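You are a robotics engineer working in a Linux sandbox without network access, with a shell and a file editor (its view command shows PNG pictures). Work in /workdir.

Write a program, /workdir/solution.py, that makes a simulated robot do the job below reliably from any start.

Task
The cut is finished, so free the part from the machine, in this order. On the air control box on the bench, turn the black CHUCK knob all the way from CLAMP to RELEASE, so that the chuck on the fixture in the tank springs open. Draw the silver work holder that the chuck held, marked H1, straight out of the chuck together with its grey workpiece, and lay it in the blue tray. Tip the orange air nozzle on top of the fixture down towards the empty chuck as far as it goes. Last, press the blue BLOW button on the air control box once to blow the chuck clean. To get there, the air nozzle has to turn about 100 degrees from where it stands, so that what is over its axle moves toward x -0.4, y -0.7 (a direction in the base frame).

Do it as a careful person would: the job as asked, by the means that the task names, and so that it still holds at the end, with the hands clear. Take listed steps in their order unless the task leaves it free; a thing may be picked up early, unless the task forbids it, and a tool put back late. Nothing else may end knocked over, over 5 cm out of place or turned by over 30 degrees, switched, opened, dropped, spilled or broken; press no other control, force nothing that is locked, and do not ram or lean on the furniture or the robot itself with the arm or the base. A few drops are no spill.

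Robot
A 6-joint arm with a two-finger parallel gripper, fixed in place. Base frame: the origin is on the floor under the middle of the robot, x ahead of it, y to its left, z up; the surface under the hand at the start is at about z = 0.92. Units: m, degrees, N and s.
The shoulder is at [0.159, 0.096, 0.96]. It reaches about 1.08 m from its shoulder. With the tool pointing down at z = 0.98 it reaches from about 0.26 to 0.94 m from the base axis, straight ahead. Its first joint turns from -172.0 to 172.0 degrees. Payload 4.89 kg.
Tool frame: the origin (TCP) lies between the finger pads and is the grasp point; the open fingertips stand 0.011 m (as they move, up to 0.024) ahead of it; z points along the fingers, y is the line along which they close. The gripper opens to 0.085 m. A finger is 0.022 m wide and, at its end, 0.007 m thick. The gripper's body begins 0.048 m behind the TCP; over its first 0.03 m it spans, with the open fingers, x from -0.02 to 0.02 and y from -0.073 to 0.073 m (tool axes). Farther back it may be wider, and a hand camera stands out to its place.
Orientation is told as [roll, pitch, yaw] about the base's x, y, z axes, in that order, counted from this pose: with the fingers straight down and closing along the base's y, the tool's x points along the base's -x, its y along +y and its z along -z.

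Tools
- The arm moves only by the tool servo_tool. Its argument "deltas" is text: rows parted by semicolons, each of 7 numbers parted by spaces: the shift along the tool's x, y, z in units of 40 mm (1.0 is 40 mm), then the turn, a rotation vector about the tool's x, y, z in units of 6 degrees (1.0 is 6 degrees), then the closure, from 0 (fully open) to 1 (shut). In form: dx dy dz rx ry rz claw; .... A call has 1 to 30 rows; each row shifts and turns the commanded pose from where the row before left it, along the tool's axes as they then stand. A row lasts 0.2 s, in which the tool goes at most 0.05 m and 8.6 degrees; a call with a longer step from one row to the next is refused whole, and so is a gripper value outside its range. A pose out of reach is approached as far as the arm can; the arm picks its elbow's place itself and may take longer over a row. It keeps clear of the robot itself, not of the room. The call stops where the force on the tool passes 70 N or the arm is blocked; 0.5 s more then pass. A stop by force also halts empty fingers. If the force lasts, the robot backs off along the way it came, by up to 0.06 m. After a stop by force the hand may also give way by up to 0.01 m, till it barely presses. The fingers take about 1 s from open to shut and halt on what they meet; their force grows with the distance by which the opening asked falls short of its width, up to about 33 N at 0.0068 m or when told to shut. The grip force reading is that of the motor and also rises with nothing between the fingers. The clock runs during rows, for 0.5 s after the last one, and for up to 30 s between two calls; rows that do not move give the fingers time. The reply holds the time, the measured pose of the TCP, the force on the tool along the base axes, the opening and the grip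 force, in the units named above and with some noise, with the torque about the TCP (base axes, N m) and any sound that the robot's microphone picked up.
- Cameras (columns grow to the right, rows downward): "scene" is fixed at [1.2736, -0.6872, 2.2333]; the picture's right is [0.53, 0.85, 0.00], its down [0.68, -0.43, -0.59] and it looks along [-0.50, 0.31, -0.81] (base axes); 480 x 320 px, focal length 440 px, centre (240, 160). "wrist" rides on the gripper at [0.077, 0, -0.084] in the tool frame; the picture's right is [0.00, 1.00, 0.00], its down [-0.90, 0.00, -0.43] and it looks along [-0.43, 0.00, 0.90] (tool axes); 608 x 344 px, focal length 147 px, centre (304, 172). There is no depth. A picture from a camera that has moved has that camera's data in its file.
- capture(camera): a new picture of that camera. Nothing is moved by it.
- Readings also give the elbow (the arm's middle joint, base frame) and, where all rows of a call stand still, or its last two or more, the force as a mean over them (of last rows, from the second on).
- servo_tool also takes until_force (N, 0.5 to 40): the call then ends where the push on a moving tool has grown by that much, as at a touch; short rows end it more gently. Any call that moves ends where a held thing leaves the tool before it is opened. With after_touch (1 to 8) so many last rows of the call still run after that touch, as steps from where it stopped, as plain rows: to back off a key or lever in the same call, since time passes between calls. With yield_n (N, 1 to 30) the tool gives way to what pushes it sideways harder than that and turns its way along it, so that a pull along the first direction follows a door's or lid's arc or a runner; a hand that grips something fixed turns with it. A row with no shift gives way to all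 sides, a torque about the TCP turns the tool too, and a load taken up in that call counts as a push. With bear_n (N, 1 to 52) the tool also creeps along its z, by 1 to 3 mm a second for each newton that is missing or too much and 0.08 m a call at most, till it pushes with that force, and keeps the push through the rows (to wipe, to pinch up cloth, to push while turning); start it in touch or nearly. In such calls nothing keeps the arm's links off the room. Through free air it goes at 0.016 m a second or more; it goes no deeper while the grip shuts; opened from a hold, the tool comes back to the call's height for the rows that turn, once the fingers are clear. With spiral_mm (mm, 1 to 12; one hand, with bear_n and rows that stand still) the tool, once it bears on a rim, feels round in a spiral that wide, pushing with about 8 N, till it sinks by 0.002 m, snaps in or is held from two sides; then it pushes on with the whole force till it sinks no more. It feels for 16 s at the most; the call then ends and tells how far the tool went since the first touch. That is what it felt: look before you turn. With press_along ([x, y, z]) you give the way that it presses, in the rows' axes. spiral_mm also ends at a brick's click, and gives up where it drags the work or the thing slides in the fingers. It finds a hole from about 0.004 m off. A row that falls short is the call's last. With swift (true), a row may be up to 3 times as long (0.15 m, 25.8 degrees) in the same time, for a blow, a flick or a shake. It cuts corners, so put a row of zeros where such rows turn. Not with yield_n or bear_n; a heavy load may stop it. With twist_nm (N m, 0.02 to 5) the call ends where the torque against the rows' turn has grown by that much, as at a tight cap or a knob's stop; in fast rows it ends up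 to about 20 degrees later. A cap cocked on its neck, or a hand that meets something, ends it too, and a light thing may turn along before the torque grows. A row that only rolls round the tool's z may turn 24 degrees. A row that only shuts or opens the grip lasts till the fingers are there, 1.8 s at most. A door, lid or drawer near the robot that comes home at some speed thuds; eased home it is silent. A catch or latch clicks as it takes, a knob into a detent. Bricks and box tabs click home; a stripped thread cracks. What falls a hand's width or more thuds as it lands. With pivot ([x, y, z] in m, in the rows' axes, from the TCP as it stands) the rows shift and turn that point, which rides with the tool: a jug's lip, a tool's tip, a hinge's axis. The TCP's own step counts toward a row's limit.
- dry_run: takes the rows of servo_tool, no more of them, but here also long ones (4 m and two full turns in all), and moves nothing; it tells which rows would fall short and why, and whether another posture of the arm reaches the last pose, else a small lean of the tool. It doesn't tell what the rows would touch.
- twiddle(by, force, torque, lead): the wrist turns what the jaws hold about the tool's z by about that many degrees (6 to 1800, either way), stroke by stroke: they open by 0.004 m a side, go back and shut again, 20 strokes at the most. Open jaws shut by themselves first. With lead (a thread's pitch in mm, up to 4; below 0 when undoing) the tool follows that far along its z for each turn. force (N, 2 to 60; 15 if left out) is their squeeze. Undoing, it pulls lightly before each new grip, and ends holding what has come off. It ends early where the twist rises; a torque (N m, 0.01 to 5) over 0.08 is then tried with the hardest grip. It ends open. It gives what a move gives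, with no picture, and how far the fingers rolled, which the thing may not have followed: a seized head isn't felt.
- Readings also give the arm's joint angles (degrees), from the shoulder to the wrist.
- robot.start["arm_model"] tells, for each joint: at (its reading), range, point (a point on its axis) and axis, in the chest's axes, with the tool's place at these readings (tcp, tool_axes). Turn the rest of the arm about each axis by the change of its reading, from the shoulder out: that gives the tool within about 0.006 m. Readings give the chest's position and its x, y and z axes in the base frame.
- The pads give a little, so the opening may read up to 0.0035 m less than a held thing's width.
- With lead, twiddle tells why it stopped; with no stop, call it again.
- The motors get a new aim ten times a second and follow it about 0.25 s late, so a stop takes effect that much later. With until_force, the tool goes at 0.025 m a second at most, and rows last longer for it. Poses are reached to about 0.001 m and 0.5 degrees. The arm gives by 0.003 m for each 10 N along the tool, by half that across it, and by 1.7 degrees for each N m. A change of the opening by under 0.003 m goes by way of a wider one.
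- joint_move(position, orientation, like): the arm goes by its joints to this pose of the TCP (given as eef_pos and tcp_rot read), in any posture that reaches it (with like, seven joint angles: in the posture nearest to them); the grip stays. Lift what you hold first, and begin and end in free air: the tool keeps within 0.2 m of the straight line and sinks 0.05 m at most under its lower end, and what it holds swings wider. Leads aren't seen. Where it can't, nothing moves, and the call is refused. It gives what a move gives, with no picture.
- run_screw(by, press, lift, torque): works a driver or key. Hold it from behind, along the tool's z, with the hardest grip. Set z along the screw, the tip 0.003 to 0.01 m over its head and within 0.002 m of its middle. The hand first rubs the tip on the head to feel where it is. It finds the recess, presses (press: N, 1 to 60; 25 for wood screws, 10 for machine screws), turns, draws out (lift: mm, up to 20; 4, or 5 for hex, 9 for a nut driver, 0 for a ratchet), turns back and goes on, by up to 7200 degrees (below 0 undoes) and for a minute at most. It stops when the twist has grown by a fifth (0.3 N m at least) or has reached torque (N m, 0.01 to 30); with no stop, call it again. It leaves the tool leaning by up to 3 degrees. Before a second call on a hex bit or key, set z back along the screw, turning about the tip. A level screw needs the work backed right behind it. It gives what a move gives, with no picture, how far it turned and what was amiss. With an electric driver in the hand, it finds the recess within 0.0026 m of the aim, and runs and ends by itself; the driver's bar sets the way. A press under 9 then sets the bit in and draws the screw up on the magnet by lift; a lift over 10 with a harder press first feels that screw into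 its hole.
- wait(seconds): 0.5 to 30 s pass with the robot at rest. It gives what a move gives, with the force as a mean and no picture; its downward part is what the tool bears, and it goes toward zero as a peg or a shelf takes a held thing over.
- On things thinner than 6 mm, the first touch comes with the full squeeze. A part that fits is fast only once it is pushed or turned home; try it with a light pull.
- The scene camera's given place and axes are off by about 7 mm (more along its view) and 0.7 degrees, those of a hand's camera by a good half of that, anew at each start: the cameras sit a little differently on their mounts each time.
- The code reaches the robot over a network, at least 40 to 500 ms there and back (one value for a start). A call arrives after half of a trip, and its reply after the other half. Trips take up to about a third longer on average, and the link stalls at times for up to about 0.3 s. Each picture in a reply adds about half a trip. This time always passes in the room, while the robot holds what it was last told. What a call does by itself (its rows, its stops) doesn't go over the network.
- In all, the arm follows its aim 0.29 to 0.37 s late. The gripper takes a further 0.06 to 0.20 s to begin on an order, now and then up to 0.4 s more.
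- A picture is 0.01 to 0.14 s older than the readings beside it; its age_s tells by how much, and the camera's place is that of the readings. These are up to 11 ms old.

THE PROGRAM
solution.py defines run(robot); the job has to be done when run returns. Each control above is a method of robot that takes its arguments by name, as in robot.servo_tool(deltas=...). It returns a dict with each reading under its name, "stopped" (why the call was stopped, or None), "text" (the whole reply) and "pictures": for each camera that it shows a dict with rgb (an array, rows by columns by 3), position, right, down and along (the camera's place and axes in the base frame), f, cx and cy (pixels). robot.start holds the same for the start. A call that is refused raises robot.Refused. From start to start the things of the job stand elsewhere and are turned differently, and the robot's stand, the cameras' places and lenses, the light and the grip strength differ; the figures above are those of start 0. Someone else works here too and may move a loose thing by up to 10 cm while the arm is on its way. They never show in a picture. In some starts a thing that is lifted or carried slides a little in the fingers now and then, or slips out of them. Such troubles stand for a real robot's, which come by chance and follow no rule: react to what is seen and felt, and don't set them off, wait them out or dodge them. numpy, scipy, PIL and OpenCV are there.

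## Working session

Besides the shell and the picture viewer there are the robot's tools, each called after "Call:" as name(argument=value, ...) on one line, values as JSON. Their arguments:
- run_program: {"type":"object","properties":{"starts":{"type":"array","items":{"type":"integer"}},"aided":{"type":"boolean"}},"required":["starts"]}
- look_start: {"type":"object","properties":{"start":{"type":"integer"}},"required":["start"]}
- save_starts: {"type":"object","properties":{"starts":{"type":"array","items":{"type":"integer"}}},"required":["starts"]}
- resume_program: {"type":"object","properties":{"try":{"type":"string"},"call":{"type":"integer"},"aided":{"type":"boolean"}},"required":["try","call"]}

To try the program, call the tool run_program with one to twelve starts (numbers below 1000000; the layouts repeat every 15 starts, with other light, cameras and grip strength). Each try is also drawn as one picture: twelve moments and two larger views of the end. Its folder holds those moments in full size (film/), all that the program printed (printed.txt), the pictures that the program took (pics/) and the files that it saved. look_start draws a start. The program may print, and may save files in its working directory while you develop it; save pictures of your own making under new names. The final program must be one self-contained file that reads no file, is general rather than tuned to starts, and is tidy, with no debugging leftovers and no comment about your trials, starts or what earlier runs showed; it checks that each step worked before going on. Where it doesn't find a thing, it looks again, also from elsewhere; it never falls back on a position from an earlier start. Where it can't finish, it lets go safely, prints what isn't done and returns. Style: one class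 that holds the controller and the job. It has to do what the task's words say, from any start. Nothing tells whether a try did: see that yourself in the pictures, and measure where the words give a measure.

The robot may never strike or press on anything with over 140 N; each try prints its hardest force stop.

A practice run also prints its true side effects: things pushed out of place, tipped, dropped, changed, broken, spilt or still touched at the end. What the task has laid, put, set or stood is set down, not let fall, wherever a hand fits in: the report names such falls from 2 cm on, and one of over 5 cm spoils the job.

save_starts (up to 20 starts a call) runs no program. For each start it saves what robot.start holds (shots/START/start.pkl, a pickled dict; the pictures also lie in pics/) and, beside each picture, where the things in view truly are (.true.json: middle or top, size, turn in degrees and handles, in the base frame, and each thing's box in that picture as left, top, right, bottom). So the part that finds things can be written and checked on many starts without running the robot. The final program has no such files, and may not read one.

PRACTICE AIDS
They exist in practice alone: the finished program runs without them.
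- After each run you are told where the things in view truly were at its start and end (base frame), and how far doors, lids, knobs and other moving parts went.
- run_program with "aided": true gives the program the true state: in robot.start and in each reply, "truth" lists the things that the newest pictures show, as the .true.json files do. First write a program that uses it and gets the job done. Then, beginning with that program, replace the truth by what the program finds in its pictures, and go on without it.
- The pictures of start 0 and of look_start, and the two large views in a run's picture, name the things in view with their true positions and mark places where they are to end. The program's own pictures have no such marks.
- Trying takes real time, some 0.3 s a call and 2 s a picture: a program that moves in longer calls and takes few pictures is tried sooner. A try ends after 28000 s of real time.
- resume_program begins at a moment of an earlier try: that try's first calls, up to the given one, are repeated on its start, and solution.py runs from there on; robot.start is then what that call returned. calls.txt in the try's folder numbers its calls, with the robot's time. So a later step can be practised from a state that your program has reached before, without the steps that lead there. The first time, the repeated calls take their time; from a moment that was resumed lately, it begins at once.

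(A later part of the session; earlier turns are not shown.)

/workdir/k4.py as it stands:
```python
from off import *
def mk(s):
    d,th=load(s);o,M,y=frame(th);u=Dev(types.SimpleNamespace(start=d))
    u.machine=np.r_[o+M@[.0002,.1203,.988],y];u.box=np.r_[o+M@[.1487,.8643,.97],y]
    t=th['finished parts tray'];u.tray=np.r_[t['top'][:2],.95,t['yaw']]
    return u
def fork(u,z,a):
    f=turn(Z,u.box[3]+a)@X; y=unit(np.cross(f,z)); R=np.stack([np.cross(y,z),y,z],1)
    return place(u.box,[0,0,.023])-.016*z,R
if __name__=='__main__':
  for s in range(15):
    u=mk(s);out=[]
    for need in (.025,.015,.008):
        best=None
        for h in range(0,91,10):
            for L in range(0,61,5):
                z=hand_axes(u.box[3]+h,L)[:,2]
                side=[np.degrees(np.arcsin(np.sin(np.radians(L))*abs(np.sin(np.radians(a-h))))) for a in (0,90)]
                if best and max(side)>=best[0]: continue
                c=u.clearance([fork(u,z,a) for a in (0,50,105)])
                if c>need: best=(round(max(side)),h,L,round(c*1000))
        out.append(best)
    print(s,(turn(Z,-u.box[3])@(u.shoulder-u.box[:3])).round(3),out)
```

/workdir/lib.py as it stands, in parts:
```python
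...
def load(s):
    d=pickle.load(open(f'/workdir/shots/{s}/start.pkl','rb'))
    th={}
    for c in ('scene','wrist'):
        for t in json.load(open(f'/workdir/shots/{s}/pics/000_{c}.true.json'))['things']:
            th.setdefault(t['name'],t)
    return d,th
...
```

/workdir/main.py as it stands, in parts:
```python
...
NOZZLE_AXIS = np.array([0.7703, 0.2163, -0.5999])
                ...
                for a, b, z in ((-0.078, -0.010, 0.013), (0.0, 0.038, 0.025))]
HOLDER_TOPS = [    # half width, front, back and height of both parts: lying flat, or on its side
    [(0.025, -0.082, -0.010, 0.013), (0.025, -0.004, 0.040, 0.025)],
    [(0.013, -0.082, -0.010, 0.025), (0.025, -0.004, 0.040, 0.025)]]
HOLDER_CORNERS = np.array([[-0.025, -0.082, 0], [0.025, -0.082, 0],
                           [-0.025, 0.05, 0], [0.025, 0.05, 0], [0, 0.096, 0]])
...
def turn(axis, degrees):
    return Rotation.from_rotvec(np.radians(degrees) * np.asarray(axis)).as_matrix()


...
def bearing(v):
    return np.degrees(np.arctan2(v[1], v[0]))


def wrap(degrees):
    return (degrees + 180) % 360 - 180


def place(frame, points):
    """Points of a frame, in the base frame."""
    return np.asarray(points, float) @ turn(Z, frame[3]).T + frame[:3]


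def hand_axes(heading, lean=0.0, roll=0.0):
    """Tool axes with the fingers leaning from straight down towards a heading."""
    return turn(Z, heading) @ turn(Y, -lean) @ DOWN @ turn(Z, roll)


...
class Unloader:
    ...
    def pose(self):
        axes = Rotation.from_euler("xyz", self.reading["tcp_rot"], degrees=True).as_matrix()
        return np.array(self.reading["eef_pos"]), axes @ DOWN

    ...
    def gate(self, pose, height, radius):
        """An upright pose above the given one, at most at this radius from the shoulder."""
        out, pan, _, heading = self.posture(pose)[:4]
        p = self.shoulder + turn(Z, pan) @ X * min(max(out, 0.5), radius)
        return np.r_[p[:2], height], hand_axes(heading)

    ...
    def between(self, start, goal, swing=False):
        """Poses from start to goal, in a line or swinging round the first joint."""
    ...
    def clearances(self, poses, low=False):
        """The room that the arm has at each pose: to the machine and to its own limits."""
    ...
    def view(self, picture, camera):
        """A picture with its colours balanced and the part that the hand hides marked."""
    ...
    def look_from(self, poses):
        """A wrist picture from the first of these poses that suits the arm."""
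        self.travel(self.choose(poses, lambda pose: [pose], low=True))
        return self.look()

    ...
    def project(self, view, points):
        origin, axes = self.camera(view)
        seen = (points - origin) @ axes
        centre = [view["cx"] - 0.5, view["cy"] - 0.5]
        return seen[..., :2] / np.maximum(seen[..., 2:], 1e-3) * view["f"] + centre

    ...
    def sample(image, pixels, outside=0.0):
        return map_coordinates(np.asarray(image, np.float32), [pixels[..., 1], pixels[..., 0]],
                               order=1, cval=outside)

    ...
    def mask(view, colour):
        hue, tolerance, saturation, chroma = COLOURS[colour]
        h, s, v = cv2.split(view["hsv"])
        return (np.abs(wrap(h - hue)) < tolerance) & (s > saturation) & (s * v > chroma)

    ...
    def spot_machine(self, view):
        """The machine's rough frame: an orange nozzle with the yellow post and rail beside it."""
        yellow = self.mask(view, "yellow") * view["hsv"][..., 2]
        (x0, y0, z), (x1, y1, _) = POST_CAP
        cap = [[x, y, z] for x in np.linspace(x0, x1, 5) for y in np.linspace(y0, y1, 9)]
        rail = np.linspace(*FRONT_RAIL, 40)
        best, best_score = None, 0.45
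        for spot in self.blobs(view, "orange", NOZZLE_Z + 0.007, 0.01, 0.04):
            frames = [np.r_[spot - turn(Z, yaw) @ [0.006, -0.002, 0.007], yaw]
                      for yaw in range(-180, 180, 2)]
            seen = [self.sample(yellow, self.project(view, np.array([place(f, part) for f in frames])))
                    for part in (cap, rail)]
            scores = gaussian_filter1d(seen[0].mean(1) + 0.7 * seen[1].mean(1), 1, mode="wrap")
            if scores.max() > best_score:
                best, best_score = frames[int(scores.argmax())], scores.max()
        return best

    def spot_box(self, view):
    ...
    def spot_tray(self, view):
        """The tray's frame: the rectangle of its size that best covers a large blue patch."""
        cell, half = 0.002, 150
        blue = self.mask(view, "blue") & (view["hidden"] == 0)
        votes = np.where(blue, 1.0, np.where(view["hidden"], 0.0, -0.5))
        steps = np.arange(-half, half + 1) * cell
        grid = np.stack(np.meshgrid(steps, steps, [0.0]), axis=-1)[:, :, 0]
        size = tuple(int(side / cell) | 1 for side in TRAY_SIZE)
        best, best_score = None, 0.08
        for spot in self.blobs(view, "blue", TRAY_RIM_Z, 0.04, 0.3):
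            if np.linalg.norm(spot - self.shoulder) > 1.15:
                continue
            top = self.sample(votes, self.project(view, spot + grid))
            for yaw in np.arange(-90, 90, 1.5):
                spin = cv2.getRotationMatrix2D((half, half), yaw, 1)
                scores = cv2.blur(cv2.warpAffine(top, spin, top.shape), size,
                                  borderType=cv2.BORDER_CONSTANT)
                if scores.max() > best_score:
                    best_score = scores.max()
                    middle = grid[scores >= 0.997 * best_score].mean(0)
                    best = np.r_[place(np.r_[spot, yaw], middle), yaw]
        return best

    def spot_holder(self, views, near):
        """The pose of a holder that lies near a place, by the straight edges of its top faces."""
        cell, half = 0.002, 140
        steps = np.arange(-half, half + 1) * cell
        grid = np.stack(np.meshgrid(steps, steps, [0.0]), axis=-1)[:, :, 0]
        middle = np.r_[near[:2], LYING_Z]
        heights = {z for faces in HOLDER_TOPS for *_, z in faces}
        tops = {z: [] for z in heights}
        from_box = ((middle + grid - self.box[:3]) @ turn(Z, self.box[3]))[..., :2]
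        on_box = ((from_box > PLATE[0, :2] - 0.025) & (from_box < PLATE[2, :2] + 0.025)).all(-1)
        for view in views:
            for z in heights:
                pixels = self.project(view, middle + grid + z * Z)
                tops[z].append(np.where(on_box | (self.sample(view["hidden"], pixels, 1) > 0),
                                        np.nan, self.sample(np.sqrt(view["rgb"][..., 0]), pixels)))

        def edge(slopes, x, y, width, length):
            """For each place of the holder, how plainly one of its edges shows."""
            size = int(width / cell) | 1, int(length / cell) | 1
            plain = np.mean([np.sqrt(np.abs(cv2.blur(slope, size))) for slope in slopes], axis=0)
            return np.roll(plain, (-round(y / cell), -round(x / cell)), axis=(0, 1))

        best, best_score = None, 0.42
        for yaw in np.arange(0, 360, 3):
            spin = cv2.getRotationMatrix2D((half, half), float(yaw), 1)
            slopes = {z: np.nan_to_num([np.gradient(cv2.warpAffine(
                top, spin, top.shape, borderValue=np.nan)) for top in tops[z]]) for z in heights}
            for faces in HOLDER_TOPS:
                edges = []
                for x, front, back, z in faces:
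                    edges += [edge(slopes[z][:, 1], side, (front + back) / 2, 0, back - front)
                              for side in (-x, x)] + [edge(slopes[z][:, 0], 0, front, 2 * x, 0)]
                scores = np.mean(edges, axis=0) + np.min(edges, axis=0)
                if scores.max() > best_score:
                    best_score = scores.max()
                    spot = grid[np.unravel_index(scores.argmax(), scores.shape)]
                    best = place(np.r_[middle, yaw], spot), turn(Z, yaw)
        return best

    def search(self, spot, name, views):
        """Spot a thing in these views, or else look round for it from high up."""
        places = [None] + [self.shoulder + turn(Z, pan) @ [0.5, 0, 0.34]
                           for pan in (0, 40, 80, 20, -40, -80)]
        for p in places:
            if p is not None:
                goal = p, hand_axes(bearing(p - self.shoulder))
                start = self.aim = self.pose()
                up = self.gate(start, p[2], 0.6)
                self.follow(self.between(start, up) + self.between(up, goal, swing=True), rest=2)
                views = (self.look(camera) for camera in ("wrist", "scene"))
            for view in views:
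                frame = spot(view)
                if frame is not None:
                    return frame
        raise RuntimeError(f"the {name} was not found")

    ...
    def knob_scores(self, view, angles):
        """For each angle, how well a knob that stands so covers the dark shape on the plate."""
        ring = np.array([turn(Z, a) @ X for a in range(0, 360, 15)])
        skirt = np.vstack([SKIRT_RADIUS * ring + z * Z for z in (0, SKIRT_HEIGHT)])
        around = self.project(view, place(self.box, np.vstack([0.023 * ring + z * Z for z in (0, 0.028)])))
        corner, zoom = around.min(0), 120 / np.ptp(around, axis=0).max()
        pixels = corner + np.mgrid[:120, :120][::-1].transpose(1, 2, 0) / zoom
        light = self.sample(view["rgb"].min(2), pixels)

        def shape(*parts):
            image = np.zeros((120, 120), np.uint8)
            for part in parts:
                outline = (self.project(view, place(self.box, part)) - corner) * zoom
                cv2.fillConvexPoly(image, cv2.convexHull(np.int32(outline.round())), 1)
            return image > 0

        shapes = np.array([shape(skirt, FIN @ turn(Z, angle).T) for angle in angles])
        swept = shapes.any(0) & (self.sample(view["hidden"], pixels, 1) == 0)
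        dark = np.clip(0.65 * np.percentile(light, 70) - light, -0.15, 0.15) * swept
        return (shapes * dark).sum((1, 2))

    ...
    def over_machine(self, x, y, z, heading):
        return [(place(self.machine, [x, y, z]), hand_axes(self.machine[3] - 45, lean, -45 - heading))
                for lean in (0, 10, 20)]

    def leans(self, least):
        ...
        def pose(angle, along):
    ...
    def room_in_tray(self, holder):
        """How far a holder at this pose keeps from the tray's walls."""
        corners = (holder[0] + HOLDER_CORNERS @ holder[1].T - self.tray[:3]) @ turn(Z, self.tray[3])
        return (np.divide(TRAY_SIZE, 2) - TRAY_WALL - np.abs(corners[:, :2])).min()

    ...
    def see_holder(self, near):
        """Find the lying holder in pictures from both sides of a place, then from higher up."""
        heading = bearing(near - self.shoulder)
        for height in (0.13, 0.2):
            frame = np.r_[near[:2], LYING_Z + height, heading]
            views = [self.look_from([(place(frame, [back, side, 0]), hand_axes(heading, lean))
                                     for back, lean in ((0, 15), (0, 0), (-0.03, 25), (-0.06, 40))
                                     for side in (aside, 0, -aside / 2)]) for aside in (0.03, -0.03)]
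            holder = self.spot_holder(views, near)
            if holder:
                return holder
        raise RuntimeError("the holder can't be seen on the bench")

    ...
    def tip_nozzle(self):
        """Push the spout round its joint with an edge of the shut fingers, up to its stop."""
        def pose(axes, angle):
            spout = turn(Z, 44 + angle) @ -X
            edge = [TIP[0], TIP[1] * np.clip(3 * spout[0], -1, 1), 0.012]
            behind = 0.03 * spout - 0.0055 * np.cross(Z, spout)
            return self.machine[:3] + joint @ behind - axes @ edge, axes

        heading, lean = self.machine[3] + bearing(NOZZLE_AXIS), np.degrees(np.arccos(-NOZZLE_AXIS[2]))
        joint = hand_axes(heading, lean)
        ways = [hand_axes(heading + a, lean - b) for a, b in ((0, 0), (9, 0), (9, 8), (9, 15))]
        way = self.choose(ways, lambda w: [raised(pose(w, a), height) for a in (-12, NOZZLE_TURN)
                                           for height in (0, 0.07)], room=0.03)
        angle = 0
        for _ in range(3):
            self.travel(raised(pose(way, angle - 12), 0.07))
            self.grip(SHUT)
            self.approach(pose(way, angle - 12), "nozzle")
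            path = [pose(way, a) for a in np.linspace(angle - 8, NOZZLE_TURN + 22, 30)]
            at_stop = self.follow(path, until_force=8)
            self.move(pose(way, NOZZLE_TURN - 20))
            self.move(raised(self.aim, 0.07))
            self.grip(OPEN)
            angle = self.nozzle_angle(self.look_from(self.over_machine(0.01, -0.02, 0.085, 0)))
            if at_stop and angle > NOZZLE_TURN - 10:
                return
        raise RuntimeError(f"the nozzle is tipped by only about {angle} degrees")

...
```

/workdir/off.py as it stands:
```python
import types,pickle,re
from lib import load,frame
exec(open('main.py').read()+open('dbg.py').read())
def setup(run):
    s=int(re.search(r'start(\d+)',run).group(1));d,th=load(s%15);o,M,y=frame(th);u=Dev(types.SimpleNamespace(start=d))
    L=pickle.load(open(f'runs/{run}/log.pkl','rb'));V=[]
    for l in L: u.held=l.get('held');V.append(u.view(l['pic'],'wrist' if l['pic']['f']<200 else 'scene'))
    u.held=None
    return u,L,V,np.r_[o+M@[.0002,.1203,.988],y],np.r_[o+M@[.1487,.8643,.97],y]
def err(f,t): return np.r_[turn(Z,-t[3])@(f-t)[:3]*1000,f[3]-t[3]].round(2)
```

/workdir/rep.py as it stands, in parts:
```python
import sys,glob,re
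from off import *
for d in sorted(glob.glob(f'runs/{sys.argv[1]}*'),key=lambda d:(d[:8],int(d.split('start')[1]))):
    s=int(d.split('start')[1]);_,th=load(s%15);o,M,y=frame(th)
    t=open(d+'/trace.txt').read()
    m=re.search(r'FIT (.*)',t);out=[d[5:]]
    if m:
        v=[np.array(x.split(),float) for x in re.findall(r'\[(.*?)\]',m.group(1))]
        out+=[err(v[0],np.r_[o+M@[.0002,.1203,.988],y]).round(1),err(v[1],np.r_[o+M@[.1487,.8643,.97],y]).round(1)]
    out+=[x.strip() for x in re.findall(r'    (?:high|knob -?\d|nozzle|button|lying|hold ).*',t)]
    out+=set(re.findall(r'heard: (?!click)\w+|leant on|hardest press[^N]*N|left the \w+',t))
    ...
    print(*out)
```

Call:
run_program(starts=[4,3,5], aided=true)

```text
start 4: the program ran to its end; ended at 196 s after 76 calls; force stops 0; side effects: none; picture: runs/018_start4/film.png
truly, at the start (base frame, m): chuck valve middle [0.832, -0.237, 0.982], turned to 90.0 degrees (shut 0.0, open 90.0); work holder middle [0.115, -0.742, 0.915], turned 169.0 degrees; finished parts tray top [0.406, -0.281, 0.923], turned 131.0 degrees; air nozzle middle [0.201, -0.666, 0.994], turned to 0.0 degrees (shut 0.0, open 100.0); blow button middle [0.78, -0.276, 0.977], slid to -0.0 (shut 0.0, open 0.005); finished parts tray middle [0.406, -0.281, 0.935], turned 131.0 degrees
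truly, at the end (base frame, m): chuck valve middle [0.832, -0.235, 0.982], turned to -0.0 degrees (shut 0.0, open 90.0); work holder middle [0.431, -0.31, 0.949], turned 130.0 degrees; finished parts tray top [0.406, -0.282, 0.923], turned 131.0 degrees; air nozzle middle [0.201, -0.666, 0.994], turned to 0.0 degrees (shut 0.0, open 100.0); blow button middle [0.78, -0.276, 0.977], slid to -0.0 (shut 0.0, open 0.005); metal workpiece middle [0.38, -0.251, 0.949], turned 130.0 degrees; finished parts tray middle [0.406, -0.282, 0.935], turned 131.0 degrees
truly, parts that move: chuck valve turns from 0 (shut) to 90 (open) degrees: 90 at the start, -0 to 90 on the way, -0 at the end; air nozzle turns from 0 (shut) to 100 (open) degrees: 0 at the start, 0 to 0 on the way, 0 at the end; blow button slides from 0 (shut) to 5 (open) mm: -0 at the start, -0 to -0 on the way, -0 at the end; chuck turns from 0 (shut) to 360 (open) degrees: -0 at the start, -0 to -0 on the way, 0 at the end; clamp screw turns from 0 (shut) to 180 (open) degrees: 0 at the start, 0 to 0 on the way, 0 at the end; air supply valve turns from 0 (shut) to 90 (open) degrees: 90 at the start, 90 to 90 on the way, 90 at the end; tank door slides from 0 (shut) to 270 (open) mm: 270 at the start, 270 to 270 on the way, 270 at the end
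['Stopped, as the holder could not be set down in the tray. Not done: lay the holder in the tray; tip the air nozzle down; press BLOW.']

start 3: the program ran to its end; ended at 238 s after 80 calls; force stops 0; side effects: none; picture: runs/018_start3/film.png
truly, at the start (base frame, m): chuck valve middle [0.806, 0.521, 0.982], turned to 90.0 degrees (shut 0.0, open 90.0); work holder middle [0.656, -0.343, 0.915], turned -146.0 degrees; finished parts tray top [0.582, 0.511, 0.923], turned 145.0 degrees; air nozzle middle [0.663, -0.229, 0.994], turned to 0.0 degrees (shut 0.0, open 100.0); blow button middle [0.797, 0.456, 0.977], slid to -0.0 (shut 0.0, open 0.005)
truly, at the end (base frame, m): chuck valve middle [0.805, 0.523, 0.982], turned to -0.0 degrees (shut 0.0, open 90.0); work holder middle [0.554, 0.532, 0.949], turned -36.0 degrees; finished parts tray top [0.582, 0.511, 0.923], turned 145.0 degrees; air nozzle middle [0.653, -0.231, 0.981], turned to 100.0 degrees (shut 0.0, open 100.0); blow button middle [0.797, 0.456, 0.977], slid to -0.0 (shut 0.0, open 0.005); metal workpiece middle [0.617, 0.487, 0.949], turned -36.0 degrees; finished parts tray middle [0.582, 0.511, 0.935], turned 145.0 degrees
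truly, parts that move: chuck valve turns from 0 (shut) to 90 (open) degrees: 90 at the start, -0 to 90 on the way, -0 at the end; air nozzle turns from 0 (shut) to 100 (open) degrees: 0 at the start, 0 to 100 on the way, 100 at the end; blow button slides from 0 (shut) to 5 (open) mm: -0 at the start, -0 to 4.3 on the way, -0 at the end; chuck turns from 0 (shut) to 360 (open) degrees: -0 at the start, -0 to -0 on the way, 0 at the end; clamp screw turns from 0 (shut) to 180 (open) degrees: 0 at the start, 0 to 180 on the way, 0 at the end; air supply valve turns from 0 (shut) to 90 (open) degrees: 90 at the start, 90 to 90 on the way, 90 at the end; tank door slides from 0 (shut) to 270 (open) mm: 270 at the start, 270 to 270 on the way, 270 at the end
OK

start 5: the program ran to its end; ended at 236 s after 81 calls; force stops 0; side effects: none; picture: runs/018_start5/film.png
truly, at the start (base frame, m): chuck valve middle [0.856, 0.621, 0.982], turned to 90.0 degrees (shut 0.0, open 90.0); work holder middle [0.706, -0.243, 0.915], turned -146.0 degrees; finished parts tray top [0.551, 0.511, 0.923], turned 75.0 degrees; air nozzle middle [0.713, -0.129, 0.994], turned to 0.0 degrees (shut 0.0, open 100.0); blow button middle [0.847, 0.556, 0.977], slid to -0.0 (shut 0.0, open 0.005)
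truly, at the end (base frame, m): chuck valve middle [0.855, 0.623, 0.982], turned to -0.0 degrees (shut 0.0, open 90.0); work holder middle [0.542, 0.478, 0.949], turned 75.0 degrees; air nozzle middle [0.703, -0.131, 0.981], turned to 100.0 degrees (shut 0.0, open 100.0); blow button middle [0.847, 0.556, 0.977], slid to -0.0 (shut 0.0, open 0.005); finished parts tray middle [0.551, 0.511, 0.935], turned 75.0 degrees; metal workpiece middle [0.562, 0.552, 0.949], turned 75.0 degrees
truly, parts that move: chuck valve turns from 0 (shut) to 90 (open) degrees: 90 at the start, -0 to 90 on the way, -0 at the end; air nozzle turns from 0 (shut) to 100 (open) degrees: 0 at the start, 0 to 100 on the way, 100 at the end; blow button slides from 0 (shut) to 5 (open) mm: -0 at the start, -0 to 4.2 on the way, -0 at the end; chuck turns from 0 (shut) to 360 (open) degrees: -0 at the start, -0 to -0 on the way, -0 at the end; clamp screw turns from 0 (shut) to 180 (open) degrees: 0 at the start, 0 to 0 on the way, 0 at the end; air supply valve turns from 0 (shut) to 90 (open) degrees: 90 at the start, 90 to 90 on the way, 90 at the end; tank door slides from 0 (shut) to 270 (open) mm: 270 at the start, 270 to 270 on the way, 270 at the end; top drawer slides from 0 (shut) to 420 (open) mm: 0 at the start, 0 to 0 on the way, 0 at the end
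OK
```

```bash
cd /workdir && python3 rep.py 018; grep "  tray" runs/018*/trace.txt
```

```text
018_start3 [-1.1  1.2 -0.4  0.3] [-0.6  0.3  0.3  0.1] knob 91 91 90 high 0.0016 True lying [0.592 0.505] 54 room 0.016 nozzle 97 mincl 15
018_start4 [-0.6  1.9 -1.5  0.1] [-0.1  1.  -0.3 -0.1] knob 91 91 91 high 0.0038 True mincl 19
018_start5 [-0.4  1.4 -1.1  0.1] [-0.4  0.2  0.2 -0.1] knob 90 88 92 high 0.0024 True lying [0.554 0.523] 165 room 0.015 nozzle 98 mincl 17
runs/018_start3/trace.txt:    tray [  0.5819   0.5115   0.95   -36.    ]
runs/018_start3/trace.txt:    tray [  0.5822   0.5114   0.95   -36.    ]
runs/018_start3/trace.txt:    tray [  0.5816   0.5103   0.95   -34.5   ]
runs/018_start4/trace.txt:    tray [ 0.4565 -0.2848  0.95   40.5   ]
runs/018_start4/trace.txt:    tray [  0.4056  -0.2824   0.95   -49.5   ]
runs/018_start4/trace.txt:    tray [  0.428   -0.2958   0.95   -49.5   ]
runs/018_start4/trace.txt:    tray [  0.4075  -0.2841   0.95   -49.5   ]
runs/018_start4/trace.txt:    tray [  0.4286  -0.2965   0.95   -49.5   ]
runs/018_start4/trace.txt:    tray [  0.4076  -0.2841   0.95   -49.5   ]
runs/018_start5/trace.txt:    tray [ 0.5517  0.512   0.95   75.    ]
runs/018_start5/trace.txt:    tray [ 0.5522  0.5108  0.95   76.5   ]
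runs/018_start5/trace.txt:    tray [ 0.5511  0.5119  0.95   75.    ]
```

```bash
cd /workdir && python3 - <<'E'
from off import *
u,L,V,tm,tb=setup('018_start4')
rows=[]
for i in (10,11,12):
    v=V[i];im=(np.clip(v['rgb'],0,1)*255).astype(np.uint8);m=im.copy()
    m[u.mask(v,'blue')]=(0,255,0);m[v['hidden']>0]//=3
    rows.append(np.hstack([im,m]))
cv2.imwrite('/tmp/a.png',np.vstack(rows)[:,:,::-1])
E
```

```text
(no output)
```

View /tmp/a.png

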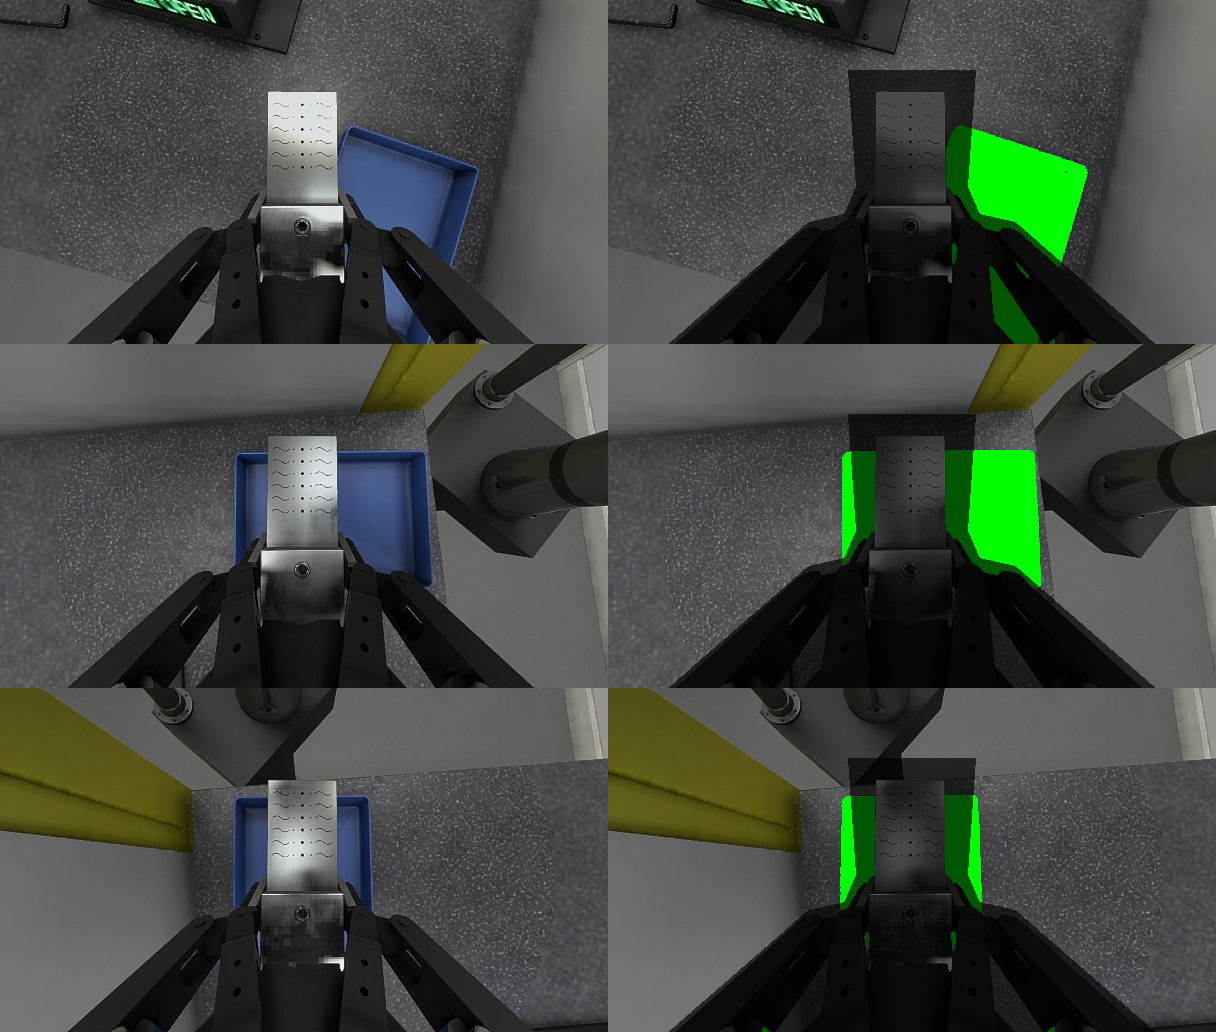

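```bash
cd /workdir && cat > t6.py <<'E'
from off import *
import glob,sys,time
from multiprocessing import Pool
def one(d):
    u,L,V,tm,tb=setup(d[5:]);s=int(d.split('start')[1]);t=load(s%15)[1]['finished parts tray'];T=np.r_[t['top'][:2],.95,t['yaw']]
    u.mount=L[-1]['mount'];out=[]
    for i,l in enumerate(L):
        if l['held'] or i==len(L)-2 and len(L)>12:
            f=u.spot_tray(V[i]);e=None if f is None else err(f,T)
            out.append(None if f is None else (round(e[0]),round(e[1]),round(wrap(2*e[3])/2)))
    return d[5:].replace('_start','/'),str(out).replace(' ','')
with Pool(2) as P:
    for k,r in enumerate(P.map(one,sorted(glob.glob('runs/01[35678]_*')))): print(*r,end='\n' if k%2 else '   ')
E
python3 t6.py; python3 - <<'E'
s=open('/workdir/main.py').read()
s=s.replace('''        blue = self.mask(view, "blue") & (view["hidden"] == 0)
        votes = np.where(blue, 1.0, np.where(view["hidden"], 0.0, -0.5))
''','''        votes = np.where(self.mask(view, "blue"), 1.0, np.where(view["hidden"], 0.0, -0.5))
''')
open('/workdir/main.py','w').write(s)
E
echo; python3 t6.py
```

```text
013/108 [(2,1,0),(1,1,-1)]   013/109 [(-2,1,0),(1,1,0)]
013/114 [None,(-23,7,2),(0,1,0)]   013/115 [None,(6,38,0),(-1,0,0)]
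013/117 [(-1,1,0),(1,-1,0)]   013/118 []
015/106 [(1,0,0),(1,0,-1)]   015/110 [(-1,0,0),(-1,-1,0)]
015/113 [(-1,0,0),(0,-2,0),(-1,-1,0)]   015/118 [(0,0,0),(1,0,0),(-1,0,0)]
015/133 [(1,1,0),(-1,2,0)]   016/135 [(1,0,0),(0,0,0)]
016/136 [(0,-1,0),(0,-1,-1)]   016/137 [(-1,0,2),(1,1,0)]
016/140 [(0,0,0),(-1,0,0)]   016/141 [(1,1,1),(0,0,1)]
016/142 [(1,1,0),(0,0,0)]   016/143 [(1,-1,0),(1,0,0),(-1,-1,0)]
016/146 [(0,0,0),(-1,2,0)]   016/148 [(0,0,0),(0,0,0)]
016/149 [(0,2,0),(0,0,0),(0,2,0)]   017/0 [(1,0,0),(1,0,0),(0,1,0)]
017/2 [(0,0,0)]   017/6 [(0,-2,1)]
017/9 [(-1,0,0),(0,1,0)]   018/3 [(0,0,-1),(0,0,-1),(0,1,0)]
018/4 [(-36,-36,90),(-1,1,0),None,(-26,-7,0),(-3,1,0),None,(-27,-7,0),(-3,1,0)]   018/5 [(1,0,0),(0,-1,2),(1,0,0)]

013/108 [(1,1,0),(1,1,-1)]   013/109 [(0,1,0),(1,1,0)]
013/114 [(2,0,0),(-23,7,2),(0,1,0)]   013/115 [(1,-1,0),(6,38,0),(-1,0,0)]
013/117 [(0,1,0),(1,-1,0)]   013/118 []
015/106 [(1,0,0),(1,-1,-1)]   015/110 [(-1,0,0),(-1,-1,0)]
015/113 [(0,1,1),(0,-2,0),(-1,-1,0)]   015/118 [(0,0,0),(1,0,0),(-1,0,0)]
015/133 [(-1,1,0),(-1,2,0)]   016/135 [(1,0,0),(0,0,0)]
016/136 [(0,-1,0),(-1,0,0)]   016/137 [(-2,1,0),(1,1,0)]
016/140 [(0,0,0),(-1,0,0)]   016/141 [(0,1,1),(0,0,1)]
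016/142 [(1,2,0),(0,0,0)]   016/143 [(1,0,0),(1,0,0),(-1,-1,0)]
016/146 [(0,0,0),(-1,2,0)]   016/148 [(0,0,0),(0,0,0)]
016/149 [(0,2,0),(0,1,0),(0,2,0)]   017/0 [(1,0,0),(0,0,0),(0,1,0)]
017/2 [(0,0,0)]   017/6 [(0,-1,1)]
017/9 [(-1,0,0),(0,1,0)]   018/3 [(0,0,-1),(0,0,-1),(0,1,0)]
018/4 [(0,1,1),(-1,1,0),(1,0,0),(-26,-7,0),(2,0,1),(2,0,0),(-27,-7,0),(2,1,0)]   018/5 [(1,0,0),(-1,0,0),(1,0,0)]
```

```bash
cd /workdir && grep -n "votes = " main.py && python3 - <<'E'
import re,ast
s=open('main.py').read()
t=ast.parse(s)
names=[n.id for a in t.body if isinstance(a,ast.Assign) for n in ast.walk(a.targets[0]) if isinstance(n,ast.Name)]
names+=[n.name for n in ast.walk(t) if isinstance(n,ast.FunctionDef)]
print('unused',[n for n in names if len(re.findall(r'\b'+n+r'\b',s))<2])
print('long',[(i+1,len(l)) for i,l in enumerate(s.split('\n')) if len(l)>100])
E
python3 -m pyflakes main.py 2>&1 | head; ls runs | tail -5; python3 fake.py 8 | tail -n +16 | cut -c1-170
```

```text
423:        votes = np.where(self.mask(view, "blue"), 1.0, np.where(view["hidden"], 0.0, -0.5))
unused ['run', '__init__']
long [(397, 103), (610, 107), (637, 102), (792, 101), (870, 102)]
python3.13: No module named pyflakes
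017_start6
017_start9
018_start3
018_start4
018_start5
```

```bash
cd /workdir && cat > t7.py <<'E'
from off import *
import glob,textwrap
from multiprocessing import Pool
src=open('main.py').read()
a=src.index('    def spot_holder');b=src.index('    def search')
exec(textwrap.dedent(src[a:b]).replace("None, 0.42","None, 0.0; allv=[]").replace("            if scores.max() > best_score:","            allv.append((yaw,scores.max()))\n            if scores.max() > best_score:").replace("return best\n","return best,best_score,max(v for y,v in allv if abs(wrap(y-bearing(best[1][:,0])))>20)\n"))
def one(d):
    u,L,V,tm,tb=setup(d[5:])
    if len(L)<13 or L[-3]['held']: return ''
    u.mount=L[-1]['mount'];u.box=L[-1]['box'];u.tray=L[-1]['tray']
    h,sc,second=spot_holder(u,V[-4:-2],u.tray)
    return '%s %.2f/%.2f'%(d[5:].replace('_start','/'),sc,second)
with Pool(2) as P: print(*P.map(one,sorted(glob.glob('runs/01[35678]_*'))),sep=' | ')
E
python3 t7.py
```

```text
013/108 0.57/0.38 | 013/109 0.73/0.46 | 013/114 0.65/0.47 | 013/115 0.69/0.46 | 013/117 0.47/0.32 |  | 015/106 0.48/0.37 | 015/110 0.54/0.38 | 015/113 0.60/0.40 | 015/118 0.65/0.36 | 015/133 0.61/0.35 | 016/135 0.56/0.35 | 016/136 0.50/0.34 | 016/137 0.67/0.39 | 016/140 0.54/0.38 | 016/141 0.53/0.36 | 016/142 0.50/0.43 | 016/143 0.64/0.41 | 016/146 0.63/0.40 | 016/148 0.65/0.36 | 016/149 0.59/0.36 | 017/0 0.58/0.37 | 017/2 0.64/0.46 | 017/6 0.57/0.38 | 017/9 0.69/0.47 | 018/3 0.56/0.36 |  | 018/5 0.52/0.34
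```

```bash
cd /workdir && python3 - <<'E'
s=open('main.py').read()
s=s.replace('''        for view in views:
            for z in heights:
                pixels = self.project(view, middle + grid + z * Z)
                tops[z].append(np.where(on_box | (self.sample(view["hidden"], pixels, 1) > 0),
                                        np.nan, self.sample(np.sqrt(view["rgb"][..., 0]), pixels)))
''','''        for view in views:
            metal = np.sqrt(view["rgb"][..., 0]) - 0.15 * self.mask(view, "blue")
            for z in heights:
                pixels = self.project(view, middle + grid + z * Z)
                tops[z].append(np.where(on_box | (self.sample(view["hidden"], pixels, 1) > 0),
                                        np.nan, self.sample(metal, pixels)))
''')
open('main.py','w').write(s)
t=open('t7.py').read()
t=t.replace("""    return '%s %.2f/%.2f'%(d[5:].replace('_start','/'),sc,second)""","""    r='%s %.2f/%.2f r%d e%.2f'%(d[5:].replace('_start','/'),sc,second,1000*u.room_in_tray(h),spot_holder(u,[V[4],V[6]],u.tray)[1])
    if d[5:] in ('017_start0','017_start9'):
        h,sc,second=spot_holder(u,V[10:12],L[10]['pose'][0]);r+=' BENCH %.2f/%.2f %s'%(sc,second,h[0][:2])
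    return r""")
open('t7.py','w').write(t)
E
python3 t7.py
```

```text
013/108 0.63/0.42 r16 e0.25 | 013/109 0.82/0.50 r11 e0.13 | 013/114 0.80/0.50 r3 e0.17 | 013/115 0.85/0.51 r13 e0.25 | 013/117 0.53/0.36 r15 e0.20 |  | 015/106 0.53/0.43 r20 e0.13 | 015/110 0.59/0.41 r11 e0.22 | 015/113 0.63/0.44 r15 e0.12 | 015/118 0.68/0.41 r17 e0.15 | 015/133 0.63/0.41 r5 e0.13 | 016/135 0.64/0.41 r15 e0.21 | 016/136 0.55/0.38 r9 e0.14 | 016/137 0.71/0.44 r17 e0.15 | 016/140 0.62/0.42 r11 e0.24 | 016/141 0.58/0.39 r17 e0.22 | 016/142 0.51/0.44 r13 e0.08 | 016/143 0.67/0.46 r19 e0.09 | 016/146 0.67/0.49 r18 e0.20 | 016/148 0.68/0.41 r5 e0.14 | 016/149 0.66/0.43 r15 e0.19 | 017/0 0.71/0.41 r20 e0.23 BENCH 0.53/0.37 [ 0.6174 -0.1155] | 017/2 0.70/0.50 r14 e0.15 | 017/6 0.65/0.38 r1 e0.25 | 017/9 0.82/0.51 r19 e0.21 BENCH 0.67/0.47 [0.3228 0.3808] | 018/3 0.63/0.42 r15 e0.20 |  | 018/5 0.60/0.38 r17 e0.20
```

```bash
cd /workdir && python3 - <<'E'
from off import *
rows=[]
for r in ('016_start142','015_start106','013_start117'):
    u,L,V,tm,tb=setup(r);u.mount=L[-1]['mount'];u.box=L[-1]['box'];u.tray=L[-1]['tray']
    h=u.spot_holder(V[-4:-2],u.tray);ims=[]
    for v in V[-4:-2]:
        k=2;im=cv2.resize((np.clip(v['rgb'],0,1)*255).astype(np.uint8),None,fx=k,fy=k)
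        for x,f,b,z in HOLDER_TOPS[0]:
            P=u.project(v,h[0]+np.array([[-x,f,z],[x,f,z],[x,b,z],[-x,b,z]])@h[1].T)
            for p in (P+.5)*k: cv2.circle(im,tuple(int(q) for q in p),2,(255,0,0),-1)
        ims.append(im[40:440,340:880])
    rows.append(np.hstack(ims))
cv2.imwrite('/tmp/a.png',np.vstack(rows)[:,:,::-1])
E
```

```text
(no output)
```

View /tmp/a.png

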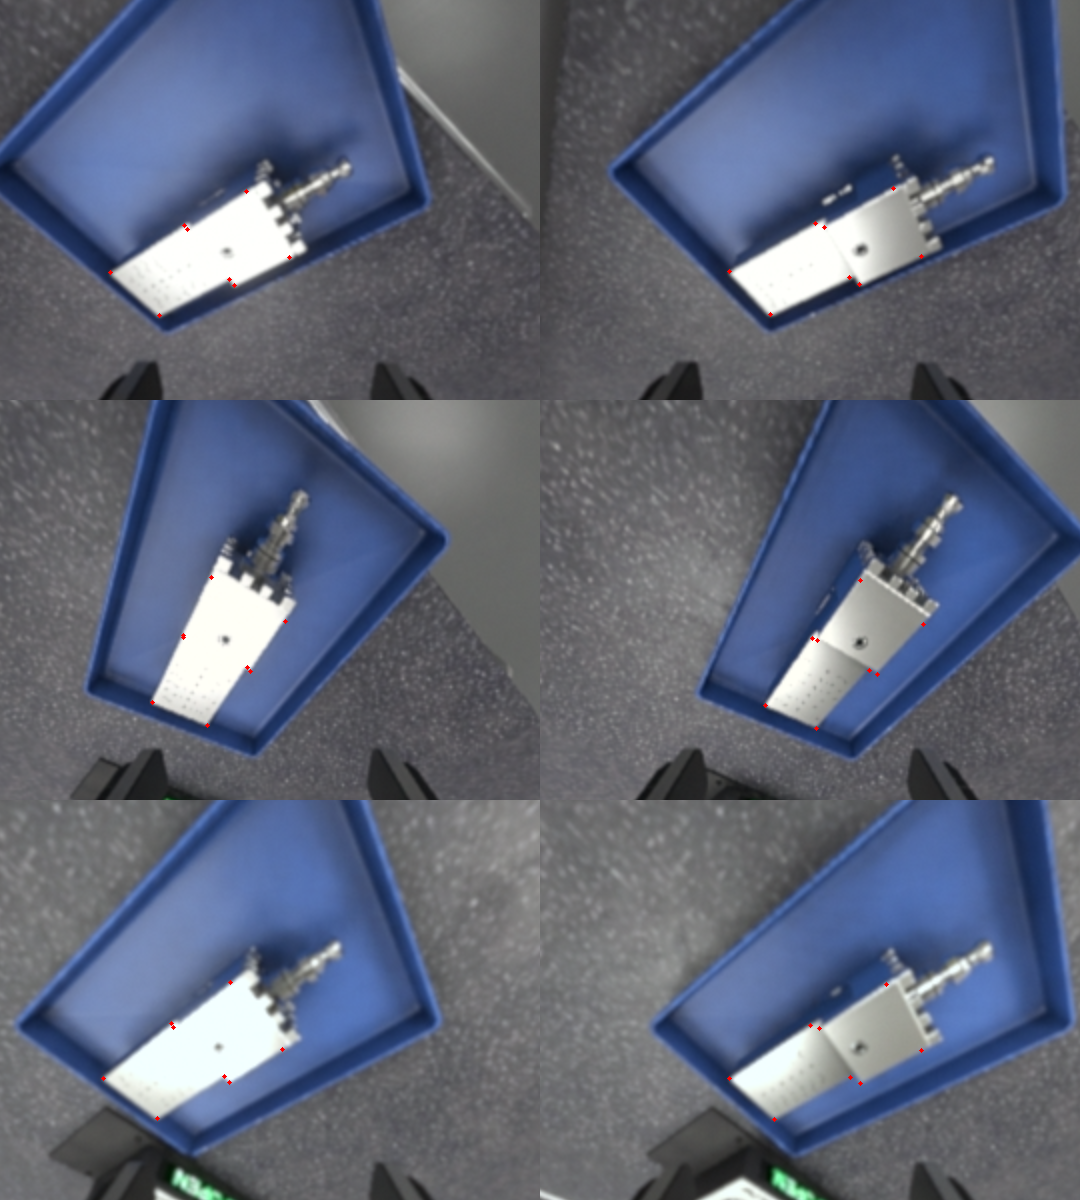

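```bash
cd /workdir && cp main.py main_v1.py && python3 - <<'E'
s=open('main.py').read()
a=s.index('HOLDER_TOPS = [');b=s.index('HOLDER_CORNERS =')
s=s[:a]+'''HOLDER_TOPS = [    # half width, both ends and height of its parts: lying flat, or on its side
    [(half, -0.082, -0.010, top), (0.025, -0.004, 0.040, 0.025), (0.006, 0.099, 0.064, 0.0)]
    for half, top in ((0.025, 0.013), (0.013, 0.025))]
'''+s[b:]
s=s.replace('''                for x, front, back, z in faces:
                    edges += [edge(slopes[z][:, 1], side, (front + back) / 2, 0, back - front)
                              for side in (-x, x)] + [edge(slopes[z][:, 0], 0, front, 2 * x, 0)]
                scores = np.mean(edges, axis=0) + np.min(edges, axis=0)
''','''                for x, end, root, z in faces:
                    edges += [edge(slopes[z][:, 1], side, (end + root) / 2, 0, abs(root - end))
                              for side in (-x, x)] + [edge(slopes[z][:, 0], 0, end, 2 * x, 0)]
                # All edges have to show but one, which glare may hide.
                scores = np.mean(edges, axis=0) + np.partition(edges, 1, axis=0)[1]
''')
open('main.py','w').write(s)
E
time python3 t7.py
```

```text
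013/108 0.67/0.40 r13 e0.28 | 013/109 0.72/0.40 r11 e0.14 | 013/114 0.76/0.34 r3 e0.17 | 013/115 0.74/0.37 r13 e0.24 | 013/117 0.65/0.35 r13 e0.18 |  | 015/106 0.66/0.37 r19 e0.16 | 015/110 0.56/0.36 r11 e0.18 | 015/113 0.58/0.36 r15 e0.11 | 015/118 0.63/0.39 r17 e0.13 | 015/133 0.61/0.38 r5 e0.12 | 016/135 0.54/0.34 r13 e0.21 | 016/136 0.62/0.34 r6 e0.13 | 016/137 0.61/0.39 r17 e0.16 | 016/140 0.58/0.34 r11 e0.22 | 016/141 0.64/0.37 r13 e0.21 | 016/142 0.63/0.41 r11 e0.09 | 016/143 0.63/0.37 r19 e0.09 | 016/146 0.66/0.41 r15 e0.21 | 016/148 0.63/0.40 r5 e0.12 | 016/149 0.66/0.40 r13 e0.18 | 017/0 0.66/0.38 r20 e0.25 BENCH 0.42/0.33 [ 0.6174 -0.1155] | 017/2 0.67/0.38 r12 e0.14 | 017/6 0.58/0.36 r1 e0.26 | 017/9 0.71/0.35 r19 e0.20 BENCH 0.48/0.27 [0.3221 0.3789] | 018/3 0.66/0.40 r15 e0.22 |  | 018/5 0.62/0.34 r13 e0.18
real	1m15.897s
user	2m11.519s
sys	0m7.368s
```

```bash
cd /workdir && python3 - <<'E'
s=open('main.py').read()
def rep(a,b):
    global s
    assert s.count(a)==1,a
    s=s.replace(a,b)
rep("best, best_score = None, 0.42","best, best_score = None, 0.36")
rep('''            seen = [self.sample(yellow, self.project(view, np.array([place(f, part) for f in frames])))
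                    for part in (cap, rail)]
''','''            parts = [np.array([place(frame, part) for frame in frames]) for part in (cap, rail)]
            seen = [self.sample(yellow, self.project(view, part)) for part in parts]
''')
rep('''        around = self.project(view, place(self.box, np.vstack([0.023 * ring + z * Z for z in (0, 0.028)])))
''','''        drum = np.vstack([0.023 * ring + z * Z for z in (0, 0.028)])
        around = self.project(view, place(self.box, drum))
''')
rep('''        return [(place(self.machine, [x, y, z]), hand_axes(self.machine[3] - 45, lean, -45 - heading))
                for lean in (0, 10, 20)]
''','''        p = place(self.machine, [x, y, z])
        return [(p, hand_axes(self.machine[3] - 45, lean, -45 - heading)) for lean in (0, 10, 20)]
''')
rep('''            views = [self.look_from([(place(frame, [back, side, 0]), hand_axes(heading, lean))
                                     for back, lean in ((0, 15), (0, 0), (-0.03, 25), (-0.06, 40))
                                     for side in (aside, 0, -aside / 2)]) for aside in (0.03, -0.03)]
''','''            views = [self.look_from([(place(frame, [back, side, 0]), hand_axes(heading, lean))
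                                     for back, lean in ((0, 15), (0, 0), (-0.03, 25), (-0.06, 40))
                                     for side in (aside, 0, -aside / 2)])
                     for aside in (0.03, -0.03)]
''')
rep('''        heading, lean = self.machine[3] + bearing(NOZZLE_AXIS), np.degrees(np.arccos(-NOZZLE_AXIS[2]))
''','''        heading = self.machine[3] + bearing(NOZZLE_AXIS)
        lean = np.degrees(np.arccos(-NOZZLE_AXIS[2]))
''')
open('main.py','w').write(s)
E
cat > t8.py <<'E'
from k4 import *
from multiprocessing import Pool
def one(s):
    u=mk(s);V=[u.view(u.robot.start['pictures'][c],c) for c in ('scene','wrist')];out=[]
    for f,T,k in ((u.spot_machine,u.machine,1),(u.spot_box,u.box,1),(u.spot_tray,u.tray,2)):
        r=next((x for x in map(f,V) if x is not None),None)
        out+=[np.nan]*2 if r is None else [np.linalg.norm((r-T)[:2])*1000,abs(wrap(k*(r-T)[3])/k)]
    return out
with Pool(2) as P: A=np.array(P.map(one,range(80)))
print('max',np.nanmax(A,0).round(),'missing',[np.where(np.isnan(A[:,i]))[0] for i in (0,2,4)])
for s in range(15):
    u=mk(s);start=u.pose();out=[]
    for pan in (0,40,80,20,-40,-80):
        p=u.shoulder+turn(Z,pan)@[.5,0,.34];goal=p,hand_axes(pan);up=u.gate(start,p[2],.6)
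        out.append(round(1000*u.clearances(u.between(start,up)+u.between(up,goal,swing=True),True).min()));start=goal
    print(s,out,end=' ')
E
python3 t8.py
```

```text
max [30.  5. 42.  3. 66. 15.] missing [array([], dtype=int64), array([], dtype=int64), array([], dtype=int64)]
0 [85, 85, 85, 85, 85, 47] 1 [85, 85, 85, 85, 85, 47] 2 [85, 85, 85, 85, 85, 47] 3 [29, 85, 85, 85, 85, 47] 4 [85, 85, 85, 85, 85, 47] 5 [85, 85, 85, 85, 85, 47] 6 [62, 85, 85, 85, 85, 47] 7 [70, 85, 85, 85, 85, 47] 8 [85, 85, 85, 85, 85, 47] 9 [85, 85, 85, 85, 85, 47] 10 [85, 85, 85, 85, 85, 47] 11 [85, 85, 85, 85, 85, 47] 12 [34, 40, 85, 67, 34, 47] 13 [44, 85, 85, 85, 85, 47] 14 [85, 85, 85, 85, 85, 47] 
```

```bash
cd /workdir && cp main.py solution.py && python3 -m py_compile solution.py && grep -n "print(\|open(\|truth\|pickle" solution.py; awk 'length>100' solution.py | wc -l
```

```text
938:            print(f"Stopped, as {trouble}. Not done: {'; '.join(name for _, name in steps)}.")
943:            print(f"The hand is not drawn back, as {trouble}.")
0
```

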